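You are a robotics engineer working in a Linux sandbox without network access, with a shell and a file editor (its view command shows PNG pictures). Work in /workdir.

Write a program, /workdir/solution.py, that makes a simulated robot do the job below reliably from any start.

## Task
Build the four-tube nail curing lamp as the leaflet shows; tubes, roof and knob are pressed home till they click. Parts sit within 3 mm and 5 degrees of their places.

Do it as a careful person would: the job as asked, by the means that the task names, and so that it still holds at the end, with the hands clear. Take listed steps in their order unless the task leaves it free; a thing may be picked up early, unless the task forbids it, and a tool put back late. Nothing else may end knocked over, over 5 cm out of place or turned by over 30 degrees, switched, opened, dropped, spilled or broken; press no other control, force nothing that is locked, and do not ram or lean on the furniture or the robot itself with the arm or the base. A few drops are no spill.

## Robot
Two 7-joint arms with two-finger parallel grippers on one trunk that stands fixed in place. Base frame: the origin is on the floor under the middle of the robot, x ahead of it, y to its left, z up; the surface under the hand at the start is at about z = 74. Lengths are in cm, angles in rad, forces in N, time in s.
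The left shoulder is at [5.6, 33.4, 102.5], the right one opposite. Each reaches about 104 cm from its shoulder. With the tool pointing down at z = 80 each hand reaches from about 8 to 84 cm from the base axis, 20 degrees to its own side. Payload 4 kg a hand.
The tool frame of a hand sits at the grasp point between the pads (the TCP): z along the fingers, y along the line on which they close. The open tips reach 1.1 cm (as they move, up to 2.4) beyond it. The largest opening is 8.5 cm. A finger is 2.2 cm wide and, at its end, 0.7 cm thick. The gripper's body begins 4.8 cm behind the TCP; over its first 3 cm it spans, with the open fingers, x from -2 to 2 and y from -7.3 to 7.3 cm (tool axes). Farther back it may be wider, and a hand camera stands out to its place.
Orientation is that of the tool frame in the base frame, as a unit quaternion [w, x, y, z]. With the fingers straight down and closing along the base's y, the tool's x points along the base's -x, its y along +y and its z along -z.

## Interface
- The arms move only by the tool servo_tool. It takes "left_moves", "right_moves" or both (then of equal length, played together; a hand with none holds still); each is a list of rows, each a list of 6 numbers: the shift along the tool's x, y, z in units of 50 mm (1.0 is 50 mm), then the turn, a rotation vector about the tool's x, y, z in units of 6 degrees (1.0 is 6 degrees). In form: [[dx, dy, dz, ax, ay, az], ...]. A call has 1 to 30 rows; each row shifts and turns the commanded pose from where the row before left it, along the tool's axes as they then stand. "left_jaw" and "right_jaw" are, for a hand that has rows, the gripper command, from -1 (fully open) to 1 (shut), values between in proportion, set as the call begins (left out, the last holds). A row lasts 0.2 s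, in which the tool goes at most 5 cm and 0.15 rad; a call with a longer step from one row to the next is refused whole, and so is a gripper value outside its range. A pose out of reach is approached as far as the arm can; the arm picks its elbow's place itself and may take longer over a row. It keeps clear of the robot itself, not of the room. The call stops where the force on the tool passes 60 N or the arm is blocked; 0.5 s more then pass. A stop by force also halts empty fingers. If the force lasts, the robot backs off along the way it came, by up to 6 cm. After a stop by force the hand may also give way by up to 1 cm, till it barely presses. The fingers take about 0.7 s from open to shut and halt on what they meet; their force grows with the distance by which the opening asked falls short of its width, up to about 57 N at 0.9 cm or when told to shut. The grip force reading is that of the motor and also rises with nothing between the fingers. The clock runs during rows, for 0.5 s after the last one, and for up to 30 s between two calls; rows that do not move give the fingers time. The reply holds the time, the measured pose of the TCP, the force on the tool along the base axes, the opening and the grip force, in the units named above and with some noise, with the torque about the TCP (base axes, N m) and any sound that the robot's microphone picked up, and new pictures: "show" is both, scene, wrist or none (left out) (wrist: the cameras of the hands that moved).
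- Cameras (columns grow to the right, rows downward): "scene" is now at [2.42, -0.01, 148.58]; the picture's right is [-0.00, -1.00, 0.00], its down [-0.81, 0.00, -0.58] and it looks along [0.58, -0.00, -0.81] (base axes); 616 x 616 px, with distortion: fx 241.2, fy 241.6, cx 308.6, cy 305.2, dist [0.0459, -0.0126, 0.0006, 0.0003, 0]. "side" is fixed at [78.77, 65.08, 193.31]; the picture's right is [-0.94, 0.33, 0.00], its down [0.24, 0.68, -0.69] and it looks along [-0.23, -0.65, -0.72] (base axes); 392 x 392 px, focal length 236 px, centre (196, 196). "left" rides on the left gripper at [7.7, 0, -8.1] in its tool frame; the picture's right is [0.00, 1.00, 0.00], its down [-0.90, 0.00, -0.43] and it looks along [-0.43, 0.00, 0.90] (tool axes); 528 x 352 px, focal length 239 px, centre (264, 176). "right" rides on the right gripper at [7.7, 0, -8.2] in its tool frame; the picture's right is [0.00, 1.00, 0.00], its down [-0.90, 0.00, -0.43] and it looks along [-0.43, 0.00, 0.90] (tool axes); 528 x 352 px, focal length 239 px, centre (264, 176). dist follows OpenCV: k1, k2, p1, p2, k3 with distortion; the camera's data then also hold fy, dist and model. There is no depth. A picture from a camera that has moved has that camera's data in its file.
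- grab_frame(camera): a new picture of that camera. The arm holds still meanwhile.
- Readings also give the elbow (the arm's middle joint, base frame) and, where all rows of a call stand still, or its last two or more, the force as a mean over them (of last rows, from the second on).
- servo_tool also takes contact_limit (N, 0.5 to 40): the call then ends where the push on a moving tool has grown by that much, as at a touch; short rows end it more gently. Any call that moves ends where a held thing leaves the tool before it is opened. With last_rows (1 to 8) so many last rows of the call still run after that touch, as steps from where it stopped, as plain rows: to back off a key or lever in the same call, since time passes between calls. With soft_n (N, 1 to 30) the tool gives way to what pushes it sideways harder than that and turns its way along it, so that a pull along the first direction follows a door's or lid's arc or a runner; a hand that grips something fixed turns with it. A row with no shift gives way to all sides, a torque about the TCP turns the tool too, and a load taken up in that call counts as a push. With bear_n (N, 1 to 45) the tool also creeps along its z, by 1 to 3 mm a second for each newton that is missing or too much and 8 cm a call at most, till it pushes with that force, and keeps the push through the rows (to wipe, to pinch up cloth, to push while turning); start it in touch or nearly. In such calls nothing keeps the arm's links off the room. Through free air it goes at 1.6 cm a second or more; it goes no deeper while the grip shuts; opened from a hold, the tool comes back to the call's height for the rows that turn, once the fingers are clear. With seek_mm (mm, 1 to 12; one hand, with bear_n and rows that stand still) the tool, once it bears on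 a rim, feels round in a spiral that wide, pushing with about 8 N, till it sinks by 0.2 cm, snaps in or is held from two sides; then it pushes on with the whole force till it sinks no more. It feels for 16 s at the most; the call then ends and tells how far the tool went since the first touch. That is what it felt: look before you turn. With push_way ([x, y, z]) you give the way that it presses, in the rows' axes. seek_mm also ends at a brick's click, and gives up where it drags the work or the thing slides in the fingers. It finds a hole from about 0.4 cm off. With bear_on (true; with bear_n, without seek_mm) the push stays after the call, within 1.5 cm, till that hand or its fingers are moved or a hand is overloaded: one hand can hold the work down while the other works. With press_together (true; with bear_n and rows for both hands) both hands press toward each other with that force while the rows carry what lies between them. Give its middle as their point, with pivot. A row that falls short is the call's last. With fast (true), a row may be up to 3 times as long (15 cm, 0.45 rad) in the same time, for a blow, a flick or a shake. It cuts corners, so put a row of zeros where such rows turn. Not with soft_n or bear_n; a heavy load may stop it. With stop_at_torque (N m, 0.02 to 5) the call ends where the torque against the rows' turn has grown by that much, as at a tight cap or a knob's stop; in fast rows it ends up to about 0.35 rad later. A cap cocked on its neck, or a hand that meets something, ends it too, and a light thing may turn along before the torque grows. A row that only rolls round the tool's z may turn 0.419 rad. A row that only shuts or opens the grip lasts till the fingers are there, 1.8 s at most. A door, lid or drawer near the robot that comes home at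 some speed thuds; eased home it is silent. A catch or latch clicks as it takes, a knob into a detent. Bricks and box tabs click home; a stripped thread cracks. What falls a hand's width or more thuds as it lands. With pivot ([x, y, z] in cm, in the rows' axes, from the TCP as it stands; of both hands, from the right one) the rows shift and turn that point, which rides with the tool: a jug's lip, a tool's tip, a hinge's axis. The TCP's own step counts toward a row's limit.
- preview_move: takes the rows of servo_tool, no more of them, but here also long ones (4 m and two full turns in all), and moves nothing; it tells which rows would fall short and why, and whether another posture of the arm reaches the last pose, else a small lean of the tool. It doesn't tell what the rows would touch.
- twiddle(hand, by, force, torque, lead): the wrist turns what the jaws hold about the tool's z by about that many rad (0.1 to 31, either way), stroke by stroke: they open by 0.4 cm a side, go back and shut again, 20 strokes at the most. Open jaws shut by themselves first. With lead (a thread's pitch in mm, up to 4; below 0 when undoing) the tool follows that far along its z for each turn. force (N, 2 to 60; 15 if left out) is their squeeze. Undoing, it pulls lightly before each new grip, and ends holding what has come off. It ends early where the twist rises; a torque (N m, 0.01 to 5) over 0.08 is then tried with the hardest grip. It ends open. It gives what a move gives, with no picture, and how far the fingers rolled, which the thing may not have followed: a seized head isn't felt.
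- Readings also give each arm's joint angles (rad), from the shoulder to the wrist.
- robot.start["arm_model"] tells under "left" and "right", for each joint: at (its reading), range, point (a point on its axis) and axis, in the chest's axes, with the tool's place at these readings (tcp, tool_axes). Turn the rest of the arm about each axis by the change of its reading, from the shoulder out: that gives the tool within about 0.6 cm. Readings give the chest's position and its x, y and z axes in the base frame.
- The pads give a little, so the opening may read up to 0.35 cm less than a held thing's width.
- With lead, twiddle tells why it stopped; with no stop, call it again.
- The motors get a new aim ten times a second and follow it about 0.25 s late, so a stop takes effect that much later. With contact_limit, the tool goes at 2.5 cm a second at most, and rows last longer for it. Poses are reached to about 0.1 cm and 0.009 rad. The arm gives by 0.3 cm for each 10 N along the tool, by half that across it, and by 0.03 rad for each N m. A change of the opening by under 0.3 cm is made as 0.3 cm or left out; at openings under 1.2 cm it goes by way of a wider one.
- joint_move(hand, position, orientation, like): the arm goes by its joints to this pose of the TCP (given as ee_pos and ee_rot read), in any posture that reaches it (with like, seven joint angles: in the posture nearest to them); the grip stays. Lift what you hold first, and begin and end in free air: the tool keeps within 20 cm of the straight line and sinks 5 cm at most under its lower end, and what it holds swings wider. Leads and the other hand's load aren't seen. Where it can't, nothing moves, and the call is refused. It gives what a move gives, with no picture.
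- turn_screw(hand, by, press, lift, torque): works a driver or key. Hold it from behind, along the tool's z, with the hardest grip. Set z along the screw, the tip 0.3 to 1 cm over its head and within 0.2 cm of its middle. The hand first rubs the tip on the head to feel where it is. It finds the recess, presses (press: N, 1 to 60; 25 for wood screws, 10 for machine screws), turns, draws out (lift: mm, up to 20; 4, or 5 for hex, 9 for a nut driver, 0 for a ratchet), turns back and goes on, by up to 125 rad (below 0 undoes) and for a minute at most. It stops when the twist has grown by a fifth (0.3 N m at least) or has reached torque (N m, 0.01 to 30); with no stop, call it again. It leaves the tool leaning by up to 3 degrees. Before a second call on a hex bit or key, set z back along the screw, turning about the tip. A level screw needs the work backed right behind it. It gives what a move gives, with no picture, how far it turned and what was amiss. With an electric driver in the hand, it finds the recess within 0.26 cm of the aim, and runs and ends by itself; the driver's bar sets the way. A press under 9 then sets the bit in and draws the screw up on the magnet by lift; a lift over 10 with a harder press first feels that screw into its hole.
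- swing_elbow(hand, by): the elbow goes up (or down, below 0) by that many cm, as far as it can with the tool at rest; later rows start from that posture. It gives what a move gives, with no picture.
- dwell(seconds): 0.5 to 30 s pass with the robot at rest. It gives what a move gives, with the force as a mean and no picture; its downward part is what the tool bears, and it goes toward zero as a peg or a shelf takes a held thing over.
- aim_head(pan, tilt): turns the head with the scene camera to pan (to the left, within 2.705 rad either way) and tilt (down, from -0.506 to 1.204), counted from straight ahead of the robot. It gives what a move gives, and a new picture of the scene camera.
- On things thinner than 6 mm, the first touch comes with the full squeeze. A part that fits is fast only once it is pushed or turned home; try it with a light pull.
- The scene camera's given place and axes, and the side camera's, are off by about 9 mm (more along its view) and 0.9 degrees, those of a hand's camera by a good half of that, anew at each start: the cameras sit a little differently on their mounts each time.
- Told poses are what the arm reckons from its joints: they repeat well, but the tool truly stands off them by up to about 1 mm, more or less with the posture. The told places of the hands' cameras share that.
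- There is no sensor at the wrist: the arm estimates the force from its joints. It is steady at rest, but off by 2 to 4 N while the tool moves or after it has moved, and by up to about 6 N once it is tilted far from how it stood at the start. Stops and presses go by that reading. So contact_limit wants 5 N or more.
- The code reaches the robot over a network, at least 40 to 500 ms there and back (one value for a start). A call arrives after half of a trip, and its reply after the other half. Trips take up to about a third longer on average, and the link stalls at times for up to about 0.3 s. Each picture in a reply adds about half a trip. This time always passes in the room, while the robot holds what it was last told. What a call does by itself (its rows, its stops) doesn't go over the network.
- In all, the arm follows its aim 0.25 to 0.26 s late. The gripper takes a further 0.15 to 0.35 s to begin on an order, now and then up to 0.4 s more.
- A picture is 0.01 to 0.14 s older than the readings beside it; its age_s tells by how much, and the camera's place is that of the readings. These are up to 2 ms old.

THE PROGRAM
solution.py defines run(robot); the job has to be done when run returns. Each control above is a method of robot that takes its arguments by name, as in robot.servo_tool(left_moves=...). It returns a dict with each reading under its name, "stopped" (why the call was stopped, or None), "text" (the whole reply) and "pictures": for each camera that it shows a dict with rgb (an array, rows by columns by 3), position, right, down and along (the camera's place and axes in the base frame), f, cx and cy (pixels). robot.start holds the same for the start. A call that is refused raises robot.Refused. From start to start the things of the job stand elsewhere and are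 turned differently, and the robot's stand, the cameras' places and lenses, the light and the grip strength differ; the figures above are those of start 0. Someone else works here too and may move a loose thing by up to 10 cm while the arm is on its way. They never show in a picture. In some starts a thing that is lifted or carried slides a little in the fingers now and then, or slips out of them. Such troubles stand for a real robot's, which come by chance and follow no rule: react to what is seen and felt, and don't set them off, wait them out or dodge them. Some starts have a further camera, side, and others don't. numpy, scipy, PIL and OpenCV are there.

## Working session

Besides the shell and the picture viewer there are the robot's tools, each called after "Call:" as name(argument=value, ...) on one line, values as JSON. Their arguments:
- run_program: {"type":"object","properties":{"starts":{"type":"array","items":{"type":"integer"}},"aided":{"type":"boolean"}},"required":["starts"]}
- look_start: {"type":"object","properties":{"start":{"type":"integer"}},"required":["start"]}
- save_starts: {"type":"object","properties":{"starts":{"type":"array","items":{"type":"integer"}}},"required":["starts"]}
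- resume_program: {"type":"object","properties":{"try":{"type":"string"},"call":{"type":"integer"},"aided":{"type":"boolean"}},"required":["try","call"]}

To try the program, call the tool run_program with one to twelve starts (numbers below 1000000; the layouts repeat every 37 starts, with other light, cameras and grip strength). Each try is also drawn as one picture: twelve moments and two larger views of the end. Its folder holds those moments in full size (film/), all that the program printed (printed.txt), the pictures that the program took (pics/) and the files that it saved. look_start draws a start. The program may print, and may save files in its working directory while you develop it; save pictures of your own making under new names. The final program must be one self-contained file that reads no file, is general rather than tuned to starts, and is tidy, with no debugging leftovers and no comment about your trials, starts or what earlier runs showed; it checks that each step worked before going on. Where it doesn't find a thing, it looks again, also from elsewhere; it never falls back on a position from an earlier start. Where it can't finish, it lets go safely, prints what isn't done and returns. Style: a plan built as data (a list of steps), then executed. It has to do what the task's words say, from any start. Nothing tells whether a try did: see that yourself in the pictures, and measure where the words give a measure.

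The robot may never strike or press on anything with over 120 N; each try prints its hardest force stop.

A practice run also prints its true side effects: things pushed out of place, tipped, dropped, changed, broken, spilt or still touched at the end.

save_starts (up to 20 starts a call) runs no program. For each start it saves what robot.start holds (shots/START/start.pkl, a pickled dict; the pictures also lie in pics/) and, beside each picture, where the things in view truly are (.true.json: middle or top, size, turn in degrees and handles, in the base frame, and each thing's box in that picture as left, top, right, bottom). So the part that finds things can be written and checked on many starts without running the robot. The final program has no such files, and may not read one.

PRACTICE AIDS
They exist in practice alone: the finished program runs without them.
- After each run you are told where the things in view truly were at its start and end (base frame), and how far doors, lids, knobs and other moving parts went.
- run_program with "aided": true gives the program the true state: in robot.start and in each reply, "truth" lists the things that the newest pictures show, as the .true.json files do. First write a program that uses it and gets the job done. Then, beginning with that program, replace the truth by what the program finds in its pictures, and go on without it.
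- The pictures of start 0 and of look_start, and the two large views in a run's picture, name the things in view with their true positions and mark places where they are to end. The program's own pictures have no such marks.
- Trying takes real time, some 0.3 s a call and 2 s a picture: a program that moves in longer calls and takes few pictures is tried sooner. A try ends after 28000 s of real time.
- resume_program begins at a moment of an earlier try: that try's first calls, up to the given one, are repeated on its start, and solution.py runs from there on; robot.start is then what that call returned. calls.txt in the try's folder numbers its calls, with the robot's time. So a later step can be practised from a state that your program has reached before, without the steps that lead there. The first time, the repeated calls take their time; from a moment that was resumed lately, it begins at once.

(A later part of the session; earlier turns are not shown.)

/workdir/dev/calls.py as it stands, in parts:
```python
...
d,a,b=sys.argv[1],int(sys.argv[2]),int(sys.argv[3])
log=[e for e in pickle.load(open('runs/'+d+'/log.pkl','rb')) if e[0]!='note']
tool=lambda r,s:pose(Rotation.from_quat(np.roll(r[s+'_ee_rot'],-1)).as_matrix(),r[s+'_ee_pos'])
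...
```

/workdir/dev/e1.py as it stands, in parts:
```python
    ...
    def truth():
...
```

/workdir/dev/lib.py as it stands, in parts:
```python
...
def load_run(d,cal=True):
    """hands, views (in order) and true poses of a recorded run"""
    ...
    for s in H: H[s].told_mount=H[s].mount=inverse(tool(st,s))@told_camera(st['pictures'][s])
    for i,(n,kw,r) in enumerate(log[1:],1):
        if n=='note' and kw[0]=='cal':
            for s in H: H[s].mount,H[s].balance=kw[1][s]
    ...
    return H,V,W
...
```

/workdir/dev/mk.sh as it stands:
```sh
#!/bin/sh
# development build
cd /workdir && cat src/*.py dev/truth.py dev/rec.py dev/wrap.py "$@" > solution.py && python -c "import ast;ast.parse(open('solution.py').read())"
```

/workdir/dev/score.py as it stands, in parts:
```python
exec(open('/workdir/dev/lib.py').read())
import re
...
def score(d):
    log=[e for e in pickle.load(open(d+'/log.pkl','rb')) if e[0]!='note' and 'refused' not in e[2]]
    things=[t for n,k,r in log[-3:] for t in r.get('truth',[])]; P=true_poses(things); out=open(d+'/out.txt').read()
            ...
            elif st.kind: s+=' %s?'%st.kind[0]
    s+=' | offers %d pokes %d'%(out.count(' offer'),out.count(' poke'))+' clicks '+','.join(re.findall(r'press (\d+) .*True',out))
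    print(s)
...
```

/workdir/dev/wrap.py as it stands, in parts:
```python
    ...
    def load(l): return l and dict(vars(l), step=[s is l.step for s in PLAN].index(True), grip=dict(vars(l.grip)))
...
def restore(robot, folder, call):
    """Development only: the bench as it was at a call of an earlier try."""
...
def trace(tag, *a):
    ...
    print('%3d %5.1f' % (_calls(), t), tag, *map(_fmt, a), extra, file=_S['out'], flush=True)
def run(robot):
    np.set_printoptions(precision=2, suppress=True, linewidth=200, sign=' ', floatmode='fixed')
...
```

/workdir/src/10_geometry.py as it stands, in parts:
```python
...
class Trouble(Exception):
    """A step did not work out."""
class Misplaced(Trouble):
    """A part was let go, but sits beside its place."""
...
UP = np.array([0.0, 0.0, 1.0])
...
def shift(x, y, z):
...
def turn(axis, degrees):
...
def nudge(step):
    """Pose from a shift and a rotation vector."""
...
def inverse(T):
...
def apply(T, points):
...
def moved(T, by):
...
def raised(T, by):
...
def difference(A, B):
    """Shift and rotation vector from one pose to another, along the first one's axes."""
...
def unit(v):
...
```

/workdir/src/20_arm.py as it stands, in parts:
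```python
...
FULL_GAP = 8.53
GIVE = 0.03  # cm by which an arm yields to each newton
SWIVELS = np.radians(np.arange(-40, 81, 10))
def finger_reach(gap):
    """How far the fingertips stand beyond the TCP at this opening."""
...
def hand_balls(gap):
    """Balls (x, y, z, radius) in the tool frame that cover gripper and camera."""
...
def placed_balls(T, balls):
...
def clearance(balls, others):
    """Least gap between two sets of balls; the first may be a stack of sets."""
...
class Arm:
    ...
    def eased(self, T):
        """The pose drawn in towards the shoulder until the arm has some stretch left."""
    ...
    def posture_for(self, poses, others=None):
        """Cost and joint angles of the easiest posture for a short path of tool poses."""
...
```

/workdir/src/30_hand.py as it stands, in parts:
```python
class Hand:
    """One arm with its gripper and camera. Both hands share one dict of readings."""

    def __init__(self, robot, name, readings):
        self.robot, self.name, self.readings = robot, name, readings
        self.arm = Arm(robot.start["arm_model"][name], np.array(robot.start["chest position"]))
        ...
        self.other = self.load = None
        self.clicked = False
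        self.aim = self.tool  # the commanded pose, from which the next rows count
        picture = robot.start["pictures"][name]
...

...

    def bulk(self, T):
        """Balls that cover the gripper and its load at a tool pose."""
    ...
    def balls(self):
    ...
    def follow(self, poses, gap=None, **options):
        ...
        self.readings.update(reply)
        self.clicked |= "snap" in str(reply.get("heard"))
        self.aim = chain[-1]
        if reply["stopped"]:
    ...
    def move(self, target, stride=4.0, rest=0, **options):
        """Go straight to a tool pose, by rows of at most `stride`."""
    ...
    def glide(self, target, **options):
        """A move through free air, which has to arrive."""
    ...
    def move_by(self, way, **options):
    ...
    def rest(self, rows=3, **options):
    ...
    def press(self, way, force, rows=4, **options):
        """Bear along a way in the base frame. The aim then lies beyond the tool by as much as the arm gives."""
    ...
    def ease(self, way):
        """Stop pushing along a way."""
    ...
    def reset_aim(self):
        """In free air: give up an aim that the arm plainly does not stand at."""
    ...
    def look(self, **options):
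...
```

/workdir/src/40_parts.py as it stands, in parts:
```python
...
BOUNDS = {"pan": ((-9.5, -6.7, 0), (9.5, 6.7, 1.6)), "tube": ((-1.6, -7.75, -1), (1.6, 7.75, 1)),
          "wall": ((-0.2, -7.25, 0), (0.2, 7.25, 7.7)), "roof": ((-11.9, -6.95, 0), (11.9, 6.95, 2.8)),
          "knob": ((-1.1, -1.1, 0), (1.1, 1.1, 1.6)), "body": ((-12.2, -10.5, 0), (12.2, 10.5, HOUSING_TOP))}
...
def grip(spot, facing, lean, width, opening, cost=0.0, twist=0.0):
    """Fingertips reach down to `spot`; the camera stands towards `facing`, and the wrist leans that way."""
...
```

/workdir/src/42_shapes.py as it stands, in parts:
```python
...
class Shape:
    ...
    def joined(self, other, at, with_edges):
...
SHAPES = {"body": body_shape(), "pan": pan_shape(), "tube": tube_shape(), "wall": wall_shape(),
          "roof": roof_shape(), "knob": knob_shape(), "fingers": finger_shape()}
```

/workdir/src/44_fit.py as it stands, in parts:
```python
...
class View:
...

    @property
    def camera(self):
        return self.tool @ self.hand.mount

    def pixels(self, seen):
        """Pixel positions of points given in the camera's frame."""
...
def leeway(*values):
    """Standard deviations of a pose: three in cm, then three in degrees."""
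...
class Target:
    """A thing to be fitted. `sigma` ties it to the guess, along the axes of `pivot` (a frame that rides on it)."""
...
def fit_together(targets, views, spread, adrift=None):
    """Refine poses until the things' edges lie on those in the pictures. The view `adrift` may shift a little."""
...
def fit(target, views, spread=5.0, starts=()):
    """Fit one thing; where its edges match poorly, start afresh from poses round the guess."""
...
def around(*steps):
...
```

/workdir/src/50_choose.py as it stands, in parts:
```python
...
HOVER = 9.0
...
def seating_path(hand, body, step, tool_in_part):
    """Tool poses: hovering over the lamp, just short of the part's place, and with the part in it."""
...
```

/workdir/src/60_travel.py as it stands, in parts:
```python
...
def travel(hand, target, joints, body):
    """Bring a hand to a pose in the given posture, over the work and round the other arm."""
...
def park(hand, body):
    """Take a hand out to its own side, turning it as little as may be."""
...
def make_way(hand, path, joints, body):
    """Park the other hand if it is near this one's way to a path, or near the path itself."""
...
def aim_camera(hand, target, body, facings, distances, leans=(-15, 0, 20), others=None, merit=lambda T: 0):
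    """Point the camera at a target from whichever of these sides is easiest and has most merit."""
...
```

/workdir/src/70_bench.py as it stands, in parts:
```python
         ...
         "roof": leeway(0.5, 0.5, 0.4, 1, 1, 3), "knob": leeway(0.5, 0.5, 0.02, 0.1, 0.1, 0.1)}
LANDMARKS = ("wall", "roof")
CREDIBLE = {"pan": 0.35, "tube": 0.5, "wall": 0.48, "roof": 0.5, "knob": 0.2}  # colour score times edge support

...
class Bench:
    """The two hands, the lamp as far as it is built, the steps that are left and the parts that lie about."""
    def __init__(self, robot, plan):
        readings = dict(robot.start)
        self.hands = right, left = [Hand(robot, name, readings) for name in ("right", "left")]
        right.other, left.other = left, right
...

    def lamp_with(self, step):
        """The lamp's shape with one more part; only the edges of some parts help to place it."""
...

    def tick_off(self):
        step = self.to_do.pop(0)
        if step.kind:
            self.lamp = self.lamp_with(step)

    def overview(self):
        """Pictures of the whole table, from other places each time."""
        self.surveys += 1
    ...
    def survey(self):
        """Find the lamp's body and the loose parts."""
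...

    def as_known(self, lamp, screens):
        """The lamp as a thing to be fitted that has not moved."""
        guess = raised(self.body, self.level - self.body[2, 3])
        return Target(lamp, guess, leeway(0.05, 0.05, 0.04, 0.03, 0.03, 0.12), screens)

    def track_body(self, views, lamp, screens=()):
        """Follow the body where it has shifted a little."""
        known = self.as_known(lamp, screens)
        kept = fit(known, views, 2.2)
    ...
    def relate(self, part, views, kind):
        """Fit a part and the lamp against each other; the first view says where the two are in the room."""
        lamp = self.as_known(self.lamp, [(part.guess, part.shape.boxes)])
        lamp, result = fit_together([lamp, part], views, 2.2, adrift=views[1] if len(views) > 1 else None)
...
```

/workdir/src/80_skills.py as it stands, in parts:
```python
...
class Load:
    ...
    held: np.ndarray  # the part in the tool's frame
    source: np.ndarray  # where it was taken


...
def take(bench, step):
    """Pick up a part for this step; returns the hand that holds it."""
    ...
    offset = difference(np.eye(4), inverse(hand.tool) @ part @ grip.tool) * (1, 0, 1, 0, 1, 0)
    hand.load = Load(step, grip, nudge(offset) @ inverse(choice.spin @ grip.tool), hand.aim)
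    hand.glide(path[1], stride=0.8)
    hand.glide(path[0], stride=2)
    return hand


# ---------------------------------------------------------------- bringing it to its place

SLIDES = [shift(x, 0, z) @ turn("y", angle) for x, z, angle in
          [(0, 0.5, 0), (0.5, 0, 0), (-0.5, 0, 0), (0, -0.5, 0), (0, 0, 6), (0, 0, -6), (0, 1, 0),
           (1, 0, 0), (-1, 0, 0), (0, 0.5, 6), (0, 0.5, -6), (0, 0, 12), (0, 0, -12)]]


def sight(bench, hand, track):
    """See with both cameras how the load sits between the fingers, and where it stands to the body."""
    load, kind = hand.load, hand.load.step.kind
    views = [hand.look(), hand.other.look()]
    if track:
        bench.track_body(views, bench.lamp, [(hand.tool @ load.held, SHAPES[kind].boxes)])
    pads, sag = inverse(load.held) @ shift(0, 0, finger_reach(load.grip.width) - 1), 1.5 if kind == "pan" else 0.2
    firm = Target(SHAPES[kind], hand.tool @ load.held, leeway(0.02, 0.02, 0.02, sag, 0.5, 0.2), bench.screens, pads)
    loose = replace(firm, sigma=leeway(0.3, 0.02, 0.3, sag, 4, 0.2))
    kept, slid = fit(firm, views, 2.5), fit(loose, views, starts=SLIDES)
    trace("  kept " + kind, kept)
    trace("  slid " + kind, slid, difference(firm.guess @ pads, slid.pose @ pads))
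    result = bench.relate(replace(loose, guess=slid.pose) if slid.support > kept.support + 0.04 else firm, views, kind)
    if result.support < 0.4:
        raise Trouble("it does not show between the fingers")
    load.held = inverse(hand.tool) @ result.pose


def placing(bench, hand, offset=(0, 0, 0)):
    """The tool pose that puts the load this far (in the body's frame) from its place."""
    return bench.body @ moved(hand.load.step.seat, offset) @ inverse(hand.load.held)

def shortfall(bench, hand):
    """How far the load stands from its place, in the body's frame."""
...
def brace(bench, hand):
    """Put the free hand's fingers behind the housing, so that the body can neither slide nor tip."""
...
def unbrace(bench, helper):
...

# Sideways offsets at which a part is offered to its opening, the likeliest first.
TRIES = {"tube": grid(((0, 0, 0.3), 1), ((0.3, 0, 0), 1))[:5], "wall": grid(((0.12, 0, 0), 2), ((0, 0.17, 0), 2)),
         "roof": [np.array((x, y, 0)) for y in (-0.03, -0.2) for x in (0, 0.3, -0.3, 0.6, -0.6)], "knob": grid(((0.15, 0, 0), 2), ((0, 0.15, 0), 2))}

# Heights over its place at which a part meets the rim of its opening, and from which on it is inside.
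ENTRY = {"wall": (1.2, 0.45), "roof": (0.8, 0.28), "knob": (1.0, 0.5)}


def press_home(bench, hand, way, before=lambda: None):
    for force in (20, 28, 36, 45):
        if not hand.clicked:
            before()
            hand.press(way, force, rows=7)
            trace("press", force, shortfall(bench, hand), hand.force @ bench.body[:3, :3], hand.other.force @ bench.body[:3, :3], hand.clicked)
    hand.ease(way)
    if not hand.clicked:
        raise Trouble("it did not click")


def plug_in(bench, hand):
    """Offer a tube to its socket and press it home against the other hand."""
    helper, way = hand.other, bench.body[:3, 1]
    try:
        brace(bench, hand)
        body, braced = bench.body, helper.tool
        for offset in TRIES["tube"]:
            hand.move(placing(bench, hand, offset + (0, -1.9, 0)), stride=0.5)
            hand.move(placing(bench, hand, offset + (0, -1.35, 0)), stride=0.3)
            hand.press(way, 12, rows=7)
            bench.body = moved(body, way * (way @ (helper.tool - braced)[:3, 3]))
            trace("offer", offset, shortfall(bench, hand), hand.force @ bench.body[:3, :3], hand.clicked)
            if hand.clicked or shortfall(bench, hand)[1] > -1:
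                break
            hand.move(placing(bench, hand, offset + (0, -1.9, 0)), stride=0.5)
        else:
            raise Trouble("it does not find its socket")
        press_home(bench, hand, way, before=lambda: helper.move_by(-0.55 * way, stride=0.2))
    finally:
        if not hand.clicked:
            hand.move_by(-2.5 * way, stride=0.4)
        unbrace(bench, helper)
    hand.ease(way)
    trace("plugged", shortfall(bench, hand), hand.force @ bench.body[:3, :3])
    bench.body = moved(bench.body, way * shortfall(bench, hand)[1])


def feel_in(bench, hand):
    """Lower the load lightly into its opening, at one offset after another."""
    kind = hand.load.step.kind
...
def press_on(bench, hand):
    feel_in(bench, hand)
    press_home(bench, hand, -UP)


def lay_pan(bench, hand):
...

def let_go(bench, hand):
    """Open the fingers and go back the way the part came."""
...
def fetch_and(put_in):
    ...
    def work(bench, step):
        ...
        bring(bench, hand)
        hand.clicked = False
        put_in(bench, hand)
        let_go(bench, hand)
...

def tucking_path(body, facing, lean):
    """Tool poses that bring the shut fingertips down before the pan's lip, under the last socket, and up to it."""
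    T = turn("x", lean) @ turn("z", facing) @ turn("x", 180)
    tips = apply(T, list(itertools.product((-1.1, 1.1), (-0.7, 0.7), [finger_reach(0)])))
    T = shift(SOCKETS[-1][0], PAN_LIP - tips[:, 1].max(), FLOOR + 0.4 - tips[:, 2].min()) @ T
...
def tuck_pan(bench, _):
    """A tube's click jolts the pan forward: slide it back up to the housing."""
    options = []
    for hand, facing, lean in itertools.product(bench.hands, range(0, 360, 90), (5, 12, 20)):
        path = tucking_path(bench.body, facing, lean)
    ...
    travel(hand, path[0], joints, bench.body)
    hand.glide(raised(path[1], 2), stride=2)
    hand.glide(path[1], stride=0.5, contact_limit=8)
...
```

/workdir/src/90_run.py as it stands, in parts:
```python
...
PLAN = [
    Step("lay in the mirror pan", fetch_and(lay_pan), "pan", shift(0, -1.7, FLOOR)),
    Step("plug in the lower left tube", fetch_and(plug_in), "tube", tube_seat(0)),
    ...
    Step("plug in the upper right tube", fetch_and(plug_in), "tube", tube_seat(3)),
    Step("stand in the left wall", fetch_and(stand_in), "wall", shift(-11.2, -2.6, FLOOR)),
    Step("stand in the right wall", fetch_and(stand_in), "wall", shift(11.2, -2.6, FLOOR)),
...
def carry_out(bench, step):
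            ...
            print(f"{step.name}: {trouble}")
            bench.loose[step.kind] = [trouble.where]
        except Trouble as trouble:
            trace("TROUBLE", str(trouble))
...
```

```bash
cd /workdir && cat > dev/ed.py <<'E'
import glob
def _f(f): return f if '/' in f else glob.glob('/workdir/src/'+f+'*')[0]
def sub(f,a,b,cnt=1):
    f=_f(f); s=open(f).read(); assert a in s,(f,a); open(f,'w').write(s.replace(a,b,cnt))
def cut(f,a,b,new):
    f=_f(f); s=open(f).read(); i=s.index(a); j=s.index(b,i) if b else len(s); open(f,'w').write(s[:i]+new+s[j:])
E
python - <<'E'
exec(open('/workdir/dev/ed.py').read())
sub('20','GIVE = 0.03 ','GIVE = 0.055 ')
sub('30','''Both hands share one dict of readings."""

    def __init__(self, robot, name, readings):
        self.robot, self.name, self.readings = robot, name, readings''','''Both hands share the readings and the sounds heard."""

    def __init__(self, robot, name, readings, sounds):
        self.robot, self.name, self.readings, self.sounds = robot, name, readings, sounds''')
sub('30','''        self.clicked = False
''','')
sub('30','''    def bulk(self, T):''','''    @property
    def clicked(self):
        return any("snap" in sound for sound in self.sounds)

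    def bulk(self, T):''')
sub('30','''        self.clicked |= "snap" in str(reply.get("heard"))
''','''        self.sounds.append(str(reply.get("heard")))
''')
sub('70','''        readings = dict(robot.start)
        self.hands = right, left = [Hand(robot, name, readings) for name in ("right", "left")]''','''        readings, sounds = dict(robot.start), []
        self.hands = right, left = [Hand(robot, name, readings, sounds) for name in ("right", "left")]''')
sub('80','''        hand.clicked = False
''','''        hand.sounds.clear()
''')
E
cat > dev/t_lean.py <<'E'
exec(open('/workdir/dev/lib.py').read())
for run,calls,num in (('024_start25',(303,304),0),('024_start25',(334,335),1),('024_start14',(291,292),0),('024_start14',(323,324),1),('024_start14',(351,352),1),('024_start4',(272,273),0),('024_start4',(301,302),1)):
    H,V,W=load_run('runs/'+run); views=[v for v in V if v.call in calls]
    B=[v.truth['body'][0] for v in views if 'body' in v.truth][0]
    b=Bench.__new__(Bench); b.lamp=SHAPES['body']; b.to_do=list(PLAN); b.body=B; b.level=74
    while sum(s.kind=='wall' for s in b.to_do)>2-num or b.to_do[0].kind!='wall': b.tick_off()
    step=b.to_do[0]; shape=SHAPES['wall']
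    b.track_body(views,b.lamp,[(B@step.seat,shape.boxes)])
    part=Target(shape,b.body@step.seat,leeway(0.2,0.3,0.15,1,5,1),b.screens)
    out=[]
    for st in (np.eye(4),turn('y',6),turn('y',-6),shift(.8,0,0),shift(-.8,0,0)):
        r,=fit_together([replace(part,guess=part.guess@st)],views,3); d=difference(part.guess,r.pose); out.append('%.2f x%.2f l%.1f'%(r.support,d[0],np.degrees(d[4])))
    print(run,calls,difference(B,b.body)[:3],' | '.join(out))
E
python dev/t_lean.py
```

```text
024_start25 (303, 304) [ 0.01  0.00 -0.01] 0.35 x-0.03 l0.1 | 0.39 x-0.08 l5.1 | 0.76 x0.04 l-5.7 | 0.37 x0.83 l-1.9 | 0.64 x-1.03 l2.3
024_start25 (334, 335) [-0.06  0.03 -0.00] 0.50 x-0.06 l1.3 | 0.28 x-0.00 l4.5 | 0.64 x-0.28 l-3.1 | 0.29 x0.74 l-1.1 | 0.66 x-0.91 l1.1Traceback (most recent call last):
  File "/workdir/dev/t_lean.py", line 4, in <module>
    B=[v.truth['body'][0] for v in views if 'body' in v.truth][0]
      ~~~~~~~~~~~~~~~~~~~~~~~~~~~~~~~~~~~~~~~~~~~~~~~~~~~~~~~~^^^
IndexError: list index out of range
```

```bash
cd /workdir && python - <<'E'
exec(open('/workdir/dev/ed.py').read())
sub('dev/lib.py','''    for i,(n,kw,r) in enumerate(log[1:],1):
''','''    i=0
    for n,kw,r in log[1:]:
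        i+=n!='note' and 'refused' not in r
''')
sub('dev/calls.py',"if e[0]!='note']","if e[0]!='note' and 'refused' not in e[2]]")
E
python dev/t_lean.py; python - <<'E'
import pickle,glob
for d in sorted(glob.glob('/workdir/runs/024*')):
    log=pickle.load(open(d+'/log.pkl','rb'))
    print(d,[(i,r['refused'][:90]) for i,(n,k,r) in enumerate(log) if n!='note' and 'refused' in r])
E
```

```text
024_start25 (303, 304) [ 0.01  0.00 -0.01] 0.35 x-0.03 l0.1 | 0.39 x-0.08 l5.1 | 0.76 x0.04 l-5.7 | 0.37 x0.83 l-1.9 | 0.64 x-1.03 l2.3
024_start25 (334, 335) [-0.06  0.03 -0.00] 0.50 x-0.06 l1.3 | 0.28 x-0.00 l4.5 | 0.64 x-0.28 l-3.1 | 0.29 x0.74 l-1.1 | 0.66 x-0.91 l1.1
024_start14 (291, 292) [ 0.06 -0.06 -0.02] 0.79 x0.00 l0.5 | 0.44 x0.03 l6.0 | 0.56 x0.03 l-5.2 | 0.41 x0.79 l0.3 | 0.54 x-0.73 l0.5
024_start14 (323, 324) [-0.01 -0.07 -0.05] 0.40 x0.05 l-2.4 | 0.76 x0.01 l5.3 | 0.34 x0.16 l-6.8 | 0.68 x0.87 l-1.1 | 0.31 x-0.71 l2.3
024_start14 (351, 352) [ 0.02 -0.08 -0.07] 0.80 x0.10 l-1.2 | 0.47 x-0.01 l5.2 | 0.56 x0.06 l-4.3 | 0.47 x0.77 l-1.5 | 0.36 x-0.75 l-0.5
024_start4 (272, 273) [ 0.05 -0.04 -0.01] 0.82 x-0.05 l-0.2 | 0.40 x-0.03 l6.3 | 0.62 x0.02 l-4.9 | 0.34 x0.76 l0.4 | 0.49 x-0.75 l0.8
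024_start4 (301, 302) [-0.05  0.01 -0.02] 0.75 x0.10 l-0.5 | 0.41 x-0.09 l8.5 | 0.39 x0.06 l-7.3 | 0.37 x0.76 l2.3 | 0.35 x-0.82 l1.0
/workdir/runs/024_start12 []
/workdir/runs/024_start14 [(60, 'it found no way there; nothing moved'), (170, 'it found no way there; nothing moved')]
/workdir/runs/024_start25 []
/workdir/runs/024_start4 []
```

```bash
cd /workdir && python - <<'E'
exec(open('/workdir/dev/ed.py').read())
sub('80','''    source: np.ndarray  # where it was taken
''','''    source: np.ndarray  # where it lay
    offers: int = 0  # how often it has been offered to its place
''')
sub('80','''    hand.load = Load(step, grip, nudge(offset) @ inverse(choice.spin @ grip.tool), hand.aim)
''','''    held = nudge(offset) @ inverse(choice.spin @ grip.tool)
    hand.load = Load(step, grip, held, hand.tool @ held)
''')
sub('80','''    hand.glide(path[0], stride=2)
    return hand

''','''    hand.glide(path[0], stride=2)
    return hand


def let_go(hand, clear_of):
    """Open the fingers, draw them off the part and go up to a pose clear of it."""
    kind, opening = hand.load.step.kind, hand.load.grip.opening
    hand.load = None
    # A wall is steadied between barely parted fingers until it stands still.
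    hand.rest(5 if kind == "wall" else 2, gap=0.85 if kind == "wall" else opening)
    trace("released", hand.force, difference(hand.aim, hand.tool))
    hand.move_by(3 * UP - 0.5 * (kind == "tube") * hand.aim[:3, 2] * (1, 1, 0), stride=0.5)
    hand.reset_aim()
    hand.move(clear_of if clear_of[2, 3] > hand.aim[2, 3] + 3 else hand.arm.eased(raised(hand.aim, 4)), stride=2)


def put_back(bench, hand):
    """Set the load down where it was taken."""
    load = hand.load
    down = load.source @ inverse(load.held)
    path = [hand.arm.eased(raised(down, HOVER)), raised(down, 2), down]
    cost, joints = hand.arm.posture_for(path)
    if not np.isfinite(cost):
        raise Trouble("there is no place to set it down")
    make_way(hand, path, joints, bench.body)
    travel(hand, path[0], joints, bench.body)
    hand.move(path[1], stride=1, contact_limit=6)
    hand.move(raised(down, -0.2), stride=0.15, contact_limit=5)
    bench.loose[load.step.kind].append(hand.tool @ load.held)
    let_go(hand, path[0])

''')
cut('80','# Sideways offsets','# Heights over','''# Sideways offsets at which a part is offered to its opening, the likeliest first.
TRIES = {"tube": [np.array((x, 0, z)) for x, z in ((0, 0.12), (0, 0.42), (0, -0.18), (0.3, 0.12), (-0.3, 0.12))],
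         "wall": grid(((0, 0.17, 0), 2), ((0.12, 0, 0), 2)),
         "roof": [np.array((x, y, 0)) for y in (-0.03, -0.2) for x in (0, 0.3, -0.3, 0.6, -0.6)],
         "knob": grid(((0.15, 0, 0), 2), ((0, 0.15, 0), 2))}

''')
cut('80','def press_home','def feel_in','''def press_home(bench, hand, way, before=lambda: None):
    """Press harder and harder, until there is a click."""
    for force in (20, 28, 36, 45):
        if not hand.clicked:
            before()
        if not hand.clicked:
            hand.press(way, force, rows=7)
            trace("press", force, shortfall(bench, hand), hand.force @ bench.body[:3, :3], hand.other.force @ bench.body[:3, :3], hand.clicked)
    hand.ease(way)


def check_fast(hand, way):
    """Without a click, try the part with a light pull; one that is not fast is drawn out again."""
    hand.ease(way)
    if not hand.clicked:
        start = hand.tool
        hand.move_by(-0.45 * way, stride=0.1, rest=2)
        trace("pull", difference(start, hand.tool), hand.force)
        if way @ (start - hand.tool)[:3, 3] > 0.18:
            hand.move_by(-2 * way, stride=0.3)
            raise Trouble("it did not click")
        hand.ease(way)


def offer_tube(bench, hand):
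    """Push a tube lightly at one offset after another, until its plug enters the socket."""
    way, body, braced = bench.body[:3, 1], bench.body, hand.other.tool
    for offset in TRIES["tube"]:
        hand.move(placing(bench, hand, offset + (0, -1.9, 0)), stride=0.5)
        hand.move(placing(bench, hand, offset + (0, -1.35, 0)), stride=0.3)
        hand.press(way, 12, rows=7)
        bench.body = moved(body, way * (way @ (hand.other.tool - braced)[:3, 3]))
        trace("offer", offset, shortfall(bench, hand), hand.force @ bench.body[:3, :3], hand.clicked)
        if hand.clicked or shortfall(bench, hand)[1] > -0.75:
            return
        hand.move(placing(bench, hand, offset + (0, -2.1, 0)), stride=0.5)
    raise Trouble("it does not find its socket")


def plug_in(bench, hand):
    """Press a tube into its socket against the other hand."""
    helper, way = hand.other, bench.body[:3, 1]
    try:
        brace(bench, hand)
        offer_tube(bench, hand)
        press_home(bench, hand, way, before=lambda: helper.move_by(-0.55 * way, stride=0.2))
    finally:
        unbrace(bench, helper)
    check_fast(hand, way)
    trace("plugged", shortfall(bench, hand), hand.force @ bench.body[:3, :3])
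    bench.body = moved(bench.body, way * shortfall(bench, hand)[1])


''')
sub('80','''    press_home(bench, hand, -UP)
''','''    press_home(bench, hand, -UP)
    check_fast(hand, -UP)
''')
cut('80','def let_go(bench, hand)','def tucking_path','''# ---------------------------------------------------------------- checking

ASKEW = [turn("y", 6), turn("y", -6), *around(0.4, 0.8), shift(0, 0, 1)]


def locate(bench, step, views):
    """The pose of a part that has been left in or near its place."""
    shape = SHAPES[step.kind]
    bench.track_body(views, [(bench.body @ step.seat, shape.boxes)])
    sigma = leeway(0.2, 0.3, 0.15, 1, 5 if step.kind == "wall" else 1, 1.5)
    part = Target(shape, bench.body @ step.seat, sigma, bench.screens)
    starts = [part.guess] + [part.guess @ start for start in ASKEW]
    fits = [fit(replace(part, guess=start), views, 3) for start in starts]
    best = max(fits, key=lambda result: result.support + 0.04 * (result is fits[0]))
    result = bench.relate(replace(part, guess=best.pose), views, step.kind)
    trace("inspect " + step.kind, result, difference(bench.body @ step.seat, result.pose))
    if result.support < 0.5:
        raise Trouble("it does not show in its place")
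    return result.pose


def closer_look(bench, step):
    """Two pictures of a part's place, from the hand that is nearer to it."""
    middle = apply(bench.body @ step.seat, np.mean(BOUNDS[step.kind], axis=0))
    hand, views = max(bench.hands, key=lambda hand: hand.side * middle[1]), []
    park(hand.other, bench.body)
    for facings in (range(90, 181, 15), range(195, 286, 15)):
        aim_camera(hand, middle, bench.body, facings, [28, 34])
        views.append(hand.look(gap=FULL_GAP))
    return views


def inspect(bench, step, hand):
    """Check that a part that does not click sits in its place."""
    if clearance(placed_balls(hand.tool, hand_balls(FULL_GAP)), hand.other.balls()) > 2:
        hand.rest(1, gap=FULL_GAP)
    try:
        where = locate(bench, step, [hand.look(), hand.other.look()])
    except Trouble as trouble:
        trace("inspect failed", str(trouble))
        bench.survey()
        where = locate(bench, step, closer_look(bench, step))
    if np.any(np.abs(difference(bench.body @ step.seat, where)) > leeway(0.45, 0.5, 0.35, 3, 3, 3)):
        raise Misplaced(where)


# ---------------------------------------------------------------- the kinds of step

def fetch_and(put_in, check=None):
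    """The work of a step that takes a part, puts it in and lets go."""
    def work(bench, step):
        hand = bench.carrier
        if hand and hand.load.offers >= 2 and step.kind != "wall":
            put_back(bench, hand)
        hand = bench.carrier or take(bench, step)
        bring(bench, hand)
        hand.load.offers += 1
        hand.sounds.clear()
        put_in(bench, hand)
        let_go(hand, seating_path(hand, bench.body, step, inverse(hand.load.held))[0])
        if check:
            check(bench, step, hand)
    return work


''')
sub('80','(-1.1, 1.1), (-0.7, 0.7), [finger_reach(0)]','(-1.1, 1.1), (-0.9, 0.9), [finger_reach(0)]')
sub('80','''    options = []
    for hand, facing, lean in itertools.product(bench.hands, range(0, 360, 90), (5, 12, 20)):''','''    bench.track_body([hand.look() for hand in bench.hands])
    options = []
    for hand, facing, lean in itertools.product(bench.hands, range(0, 360, 90), (5, 12, 20)):''')
cut('80','''    hand.glide(raised(path[1], 2), stride=2)''',None,'''    hand.glide(path[1], stride=0.6, contact_limit=8)
    hand.move(moved(path[2], 0.3 * way), stride=0.15)
    short = way @ (path[2] - hand.tool)[:3, 3]
    trace("tucked", hand.name, round(short, 2), hand.force @ bench.body[:3, :3])
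    hand.move(path[1], stride=0.6)
    hand.glide(path[0], stride=2.5)
    if not -0.25 < short < 0.4:
        raise Trouble("it is not felt to come up against the housing")
''')
sub('80','''        bench.track_body(views, bench.lamp, [(hand.tool''','''        bench.track_body(views, [(hand.tool''')
cut('70','    def lamp_with','    def overview','''    def tick_off(self):
        """The first step is done. Its part now belongs to the lamp; the edges of a large one help to place it."""
        step = self.to_do.pop(0)
        if step.kind:
            self.lamp = self.lamp.joined(SHAPES[step.kind], step.seat[:3, 3], step.kind in ("wall", "roof"))

''')
sub('70','''LANDMARKS = ("wall", "roof")
''','')
sub('70','def as_known(self, lamp, screens)','def as_known(self, screens)')
sub('70','return Target(lamp, guess,','return Target(self.lamp, guess,')
sub('70','def track_body(self, views, lamp, screens=())','def track_body(self, views, screens=())')
sub('70','self.as_known(lamp, screens)','self.as_known(screens)')
sub('70','self.as_known(self.lamp, [','self.as_known([')
sub('90','fetch_and(lay_pan)','fetch_and(lay_pan, inspect)')
sub('90','fetch_and(stand_in)','fetch_and(stand_in, inspect)',2)
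sub('90','''            bench.loose[step.kind] = [trouble.where]
''','''            bench.loose[step.kind] = [trouble.where]
''')
cut('90','def run(robot)',None,'''def withdraw(bench):
    """Put down whatever is still held, and take both hands clear of the work."""
    moves = [(put_back, bench, hand) for hand in bench.hands if hand.load]
    moves += [(park, hand, bench.body) for hand in bench.hands]
    for action, *arguments in moves:
        try:
            action(*arguments)
        except Trouble as trouble:
            print(f"withdrawing: {trouble}")


def run(robot):
    bench = Bench(robot, PLAN)
    while bench.to_do and carry_out(bench, bench.to_do[0]):
        bench.tick_off()
        trace("=====", bench.to_do and bench.to_do[0].name)
    withdraw(bench)
    print("Not done: " + "; ".join(step.name for step in bench.to_do) if bench.to_do else "The lamp is built.")
''')
E
grep -n "LANDMARKS\|lamp_with" src/*.py dev/wrap.py; sh dev/mk.sh
```

```text
(no output)
```

```bash
cd /workdir && python - <<'E'
exec(open('/workdir/dev/ed.py').read())
sub('80','0.5 * (kind == "tube") * hand.aim[:3, 2] * (1, 1, 0)','0.5 * (kind == "tube") * unit(hand.aim[:3, 2] * (1, 1, 0))')
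E
cat > dev/e2.py <<'E'

def experiment(robot):
    bench = restore(robot, '024_start25', 297); step = bench.to_do[0]; hand = bench.carrier
    hand.ease(-UP)
    for dx in (0, 0.1, -0.1, 0.2, -0.2, 0.05, -0.05):
        if not hand.load:
            hand.rest(1, gap=2.6)
            hand.glide(raised(down, 3), stride=2); hand.glide(down, stride=0.8); hand.rest(1, gap=0); hand.load = load
            hand.move_by(2.5 * UP, stride=0.6)
            stand_in(bench, hand)
        down, load = hand.aim, hand.load
        hand.move_by(dx * bench.body[:3, 0], rest=1)
        let_go(hand, seating_path(hand, bench.body, step, inverse(hand.load.held))[0])
        try: inspect(bench, step, hand)
        except Trouble as t: trace('TROUBLE', str(t))
E
sh dev/mk.sh dev/e2.py
```

```text
(no output)
```

Call:
resume_program(try="024_start25", call=297, aided=true)

```text
start 25: the program ran to its end; ended at 816 s after 107 calls; force stops 0; side effects: none; picture: runs/025_start25/film.png
truly, at the start (base frame, cm): tube lamp body middle [56.7, -12.6, 79.1], turned 92.0 degrees; mirror pan middle [51.1, -39.3, 76.2], turned 101.0 degrees; mirror side wall middle [71.0, 21.0, 78.6], turned -90.0 degrees; mirror side wall middle [76.0, 21.0, 78.6], turned -90.0 degrees; plug-in lamp tube middle [58.7, 27.0, 75.8], turned -90.0 degrees; plug-in lamp tube middle [58.7, 21.5, 75.8], turned -90.0 degrees; plug-in lamp tube middle [58.7, 16.0, 75.8], turned -90.0 degrees; plug-in lamp tube middle [58.7, 10.5, 75.8], turned -90.0 degrees; lamp roof middle [68.8, -44.3, 76.2], turned -91.0 degrees; timer knob middle [73.5, 7.5, 75.6], turned -90.0 degrees; lamp tube board middle [63.5, 16.5, 75.2], turned -90.0 degrees
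truly, at the end (base frame, cm): tube lamp body middle [55.5, -12.7, 79.1], turned 92.0 degrees; mirror pan middle [57.2, -12.7, 75.9], turned 92.0 degrees; mirror side wall middle [58.6, -23.8, 78.9], turned -178.0 degrees; mirror side wall middle [76.0, 21.0, 78.6], turned -90.0 degrees; plug-in lamp tube middle [56.7, -4.6, 79.2], turned 92.0 degrees; plug-in lamp tube middle [56.9, -9.9, 81.2], turned 92.0 degrees; plug-in lamp tube middle [57.2, -15.3, 81.2], turned 92.0 degrees; plug-in lamp tube middle [57.4, -20.7, 79.2], turned 92.0 degrees; lamp roof middle [68.8, -44.3, 76.2], turned -91.0 degrees; timer knob middle [73.5, 7.5, 75.6], turned -90.0 degrees; lamp cover board middle [61.6, -44.2, 74.7], turned -91.0 degrees; tube lamp leaflet middle [93.7, -16.6, 87.3], turned -80.0 degrees; purple towel middle [63.4, -71.7, 76.2], its own corners [[63.4, -64.2, 74.3], [51.9, -73.8, 74.9], [73.4, -78.3, 74.3], [60.9, -64.5, 79.7]], 29% lying open; lamp tube board middle [63.5, 16.5, 75.2], turned -90.0 degrees
```

```bash
cd /workdir && grep "inspect\|poke\|TROUBLE\|released" runs/025_start25/out.txt | cut -c1-150
```

```text
300 651.3 released [ 0.00 -0.90  0.50] [ 0.00 -0.03  0.00][-0.23  0.03 -0.14] 
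305 658.5 inspect wall sup 0.72 n392 [ 0.03  0.00  0.12][-0.07 -0.24 -0.08] ERR [ 0.02 -0.02  0.10] 0.3 tilt 0.3/0
313 673.3 poke [ 0.00  0.00  0.00] [-0.04  0.02  0.02] [-0.88  0.44  2.30]  False 
316 677.0 released [-0.80 -0.60  1.00] [-0.04  0.00 -0.04][ 0.08 -0.07  0.01] 
321 684.5 inspect wall sup 0.72 n392 [ 0.08  0.00  0.13][-0.03 -0.49 -0.03] ERR [ 0.06 -0.01  0.10] 0.4 tilt 0.5/0
329 699.5 poke [ 0.00  0.00  0.00] [ 0.05  0.03 -0.03] [-0.14  1.41  3.70]  False 
332 703.1 released [ 0.70 -0.40  1.00] [-0.10 -0.05 -0.04][ 0.15 -0.07  0.19] 
337 710.1 inspect wall sup 0.73 n392 [ 0.04  0.01  0.12][ 0.01 -5.49 -0.12] ERR [ 0.35 -0.00  0.10] 0.3 tilt 5.5/6
337 710.1 TROUBLE it sits beside its place 
345 724.5 poke [ 0.00  0.00  0.00] [ 0.04  0.07 -0.09] [-0.33 -0.59  2.50]  False 
348 728.2 released [ 0.90 -0.30  2.10] [-0.12 -0.01  0.07][ 0.15 -0.18  0.21] 
353 735.5 inspect wall sup 0.79 n289 [ 0.19 -0.02  0.06][-0.21  1.85 -0.00] ERR [-0.04 -0.04  0.06] 0.4 tilt 1.9/3
361 750.5 poke [ 0.00  0.00  0.00] [-0.03  0.08 -0.19] [-0.00 -0.10  2.90]  False 
364 754.1 released [-0.20 -0.30  1.20] [-0.11  0.01  0.00][ 0.29  0.04  0.10] 
369 761.7 inspect wall sup 0.73 n393 [ 0.06 -0.04  0.13][-0.01 -5.69  0.02] ERR [ 0.40  0.03  0.10] 0.5 tilt 5.7/6
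369 761.7 TROUBLE it sits beside its place 
377 776.4 poke [ 0.00  0.00  0.00] [ 0.02  0.13 -0.21] [ 0.78 -0.43  1.30]  False 
380 780.0 released [ 0.60  0.40  2.00] [-0.10 -0.02 -0.02][-0.07  0.04  0.09] 
385 787.4 inspect wall sup 0.71 n392 [ 0.05 -0.07  0.13][-0.02 -0.20  0.04] ERR [ 0.04  0.02  0.11] 0.5 tilt 0.2/0
393 802.2 poke [ 0.00  0.00  0.00] [-0.02  0.12 -0.22] [ 0.20 -0.01  0.70]  False 
396 805.8 released [-0.40  0.30  1.10] [-0.19  0.00 -0.04][-0.06  0.04  0.07] 
401 813.2 inspect wall sup 0.74 n395 [ 0.06 -0.02  0.17][-0.09 -1.21 -0.05] ERR [ 0.06  0.07  0.16] 0.4 tilt 1.2/0
```

```bash
cd /workdir && python - <<'E'
exec(open('/workdir/dev/ed.py').read())
sub('80','gap=0.85 if','gap=0.58 if')
E
python dev/calls.py 025_start25 32 39 | cut -c1-130; sh dev/mk.sh dev/e2.py
```

```text
32 699.5 l 7 [-11.19  -0.55   9.14] [ 0.00  0.00  0.00] F [ 0  1  4] M [-0.14 -0.17  0.08] g 0.41 {'contact_limit': 6}  
33 700.3 l 1 [-11.19  -0.55   9.14] [ 0.00  0.00  0.00] F [-1  0  2] M [-0.08 -0.16  0.06] g 0.41   
34 701.4 l 2 [-11.22  -0.55   9.15] [-0.00 -0.13 -0.09] F [ 0 -1  2] M [-0.02 -0.23  0.02] g 0.41   
35 703.1 l 5 [-11.28  -0.47   9.14] [-0.00 -0.13 -0.09] F [ 0 -1  1] M [ 0.22 -0.20  0.05] g 0.81   
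36 704.9 l 6 [-11.26  -0.51  12.12] [-0.11 -0.13 -0.09] F [ 0  0  0] M [ 0.19 -0.23  0.01] g 0.81   
37 706.6 l 5 [-9.50  0.59 20.11] [-0.00 -0.13 -0.09] F [ 0  0  0] M [ 0.19  0.09 -0.25] g 0.81   
38 708.3 l 1 [-9.48  0.61 20.12] [-0.00 -0.13 -0.09] F [ 0 -1  0] M [ 0.23  0.07 -0.25] g 8.47   
39 709.1 l 1 [-9.48  0.62 20.12] [-0.00 -0.13 -0.09] F [ 0  0  0] M [ 0.20  0.07 -0.25] g 8.47   
```

Call:
resume_program(try="024_start25", call=297, aided=true)

```text
start 25: the program ran to its end; ended at 819 s after 107 calls; force stops 0; side effects: none; picture: runs/026_start25/film.png
truly, at the start (base frame, cm): tube lamp body middle [56.7, -12.6, 79.1], turned 92.0 degrees; mirror pan middle [51.1, -39.3, 76.2], turned 101.0 degrees; mirror side wall middle [71.0, 21.0, 78.6], turned -90.0 degrees; mirror side wall middle [76.0, 21.0, 78.6], turned -90.0 degrees; plug-in lamp tube middle [58.7, 27.0, 75.8], turned -90.0 degrees; plug-in lamp tube middle [58.7, 21.5, 75.8], turned -90.0 degrees; plug-in lamp tube middle [58.7, 16.0, 75.8], turned -90.0 degrees; plug-in lamp tube middle [58.7, 10.5, 75.8], turned -90.0 degrees; lamp roof middle [68.8, -44.3, 76.2], turned -91.0 degrees; timer knob middle [73.5, 7.5, 75.6], turned -90.0 degrees; lamp tube board middle [63.5, 16.5, 75.2], turned -90.0 degrees
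truly, at the end (base frame, cm): tube lamp body middle [55.5, -12.7, 79.1], turned 92.0 degrees; mirror pan middle [57.2, -12.7, 75.9], turned 92.0 degrees; mirror side wall middle [58.5, -23.8, 78.9], turned -178.0 degrees; mirror side wall middle [76.0, 21.0, 78.6], turned -90.0 degrees; plug-in lamp tube middle [56.7, -4.6, 79.2], turned 92.0 degrees; plug-in lamp tube middle [56.9, -9.9, 81.2], turned 92.0 degrees; plug-in lamp tube middle [57.2, -15.3, 81.2], turned 92.0 degrees; plug-in lamp tube middle [57.4, -20.7, 79.2], turned 92.0 degrees; lamp roof middle [68.8, -44.3, 76.2], turned -91.0 degrees; timer knob middle [73.5, 7.5, 75.6], turned -90.0 degrees; lamp cover board middle [61.6, -44.2, 74.7], turned -91.0 degrees; tube lamp leaflet middle [93.7, -16.6, 87.3], turned -80.0 degrees; purple towel middle [63.4, -71.7, 76.2], its own corners [[63.4, -64.2, 74.3], [51.9, -73.8, 74.9], [73.4, -78.3, 74.3], [60.9, -64.5, 79.7]], 29% lying open; lamp tube board middle [63.5, 16.5, 75.2], turned -90.0 degrees
```

```bash
cd /workdir && grep "inspect\|TROUBLE" runs/026_start25/out.txt | cut -c1-150;  python dev/calls.py 026_start25 34 36 | cut -c1-130
```

```text
305 658.6 inspect wall sup 0.72 n393 [ 0.04  0.01  0.12][-0.01 -0.50  0.05] ERR [ 0.07 -0.00  0.11] 0.4 tilt 0.5/0
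321 685.6 inspect wall sup 0.73 n393 [ 0.03 -0.02  0.13][-0.16 -0.59 -0.23] ERR [ 0.04 -0.02  0.11] 0.2 tilt 0.6/0
337 713.0 inspect wall sup 0.71 n393 [ 0.06  0.00  0.12][-0.12 -0.52 -0.09] ERR [ 0.08 -0.01  0.09] 0.4 tilt 0.5/0
353 739.5 inspect wall sup 0.72 n392 [ 0.05  0.00  0.09][-0.09 -0.36 -0.21] ERR [ 0.01 -0.02  0.08] 0.2 tilt 0.4/0
369 765.1 inspect wall sup 0.77 n393 [-0.07  0.02  0.13][-0.05 -2.65 -0.11] ERR [ 0.16 -0.04  0.10] 0.3 tilt 2.7/3
385 790.4 inspect wall sup 0.72 n392 [ 0.06  0.01  0.11][-0.09 -0.21 -0.01] ERR [-0.03 -0.00  0.09] 0.4 tilt 0.2/0
401 816.6 inspect wall sup 0.73 n392 [ 0.06  0.02  0.14][ 0.02 -0.50 -0.00] ERR [ 0.04 -0.00  0.13] 0.4 tilt 0.5/0
34 703.7 l 2 [-11.24  -0.53   9.17] [ 0.00  0.00  0.00] F [ 0 -1  1] M [-0.00 -0.12  0.10] g 0.41   
35 705.4 l 5 [-11.32  -0.54   9.19] [-0.00 -0.11  0.02] F [ 0  0  0] M [ 0.22 -0.07  0.04] g 0.59   
36 707.6 l 7 [-11.28  -0.52  12.17] [-0.00 -0.11  0.02] F [ 0 -1  0] M [ 0.05 -0.09 -0.22] g 0.59   
```

```bash
cd /workdir && python - <<'E'
exec(open('/workdir/dev/ed.py').read())
sub('80','''shift(0, 0, 1)]
''','''shift(0, 0, 1)]
SITS_WITHIN = {"pan": (0.45, 0.5, 0.35), "wall": (0.3, 0.5, 0.4)}  # at any corner, along the body's axes
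''')
sub('80','''    if np.any(np.abs(difference(bench.body @ step.seat, where)) > leeway(0.45, 0.5, 0.35, 3, 3, 3)):
''','''    corners = np.array(list(itertools.product(*zip(*BOUNDS[step.kind]))))
    if np.any(np.abs(apply(inverse(bench.body @ step.seat) @ where, corners) - corners) > SITS_WITHIN[step.kind]):
''')
sub('dev/score.py','''    s+=' | offers''','''    s+=' lean '+','.join(str(min(t['tilt']%90,90-t['tilt']%90)) for t in {tuple(t['centre']):t for t in things if 'wall' in t['name']}.values())
    s+=' | offers''')
E
sh dev/mk.sh
```

```text
(no output)
```

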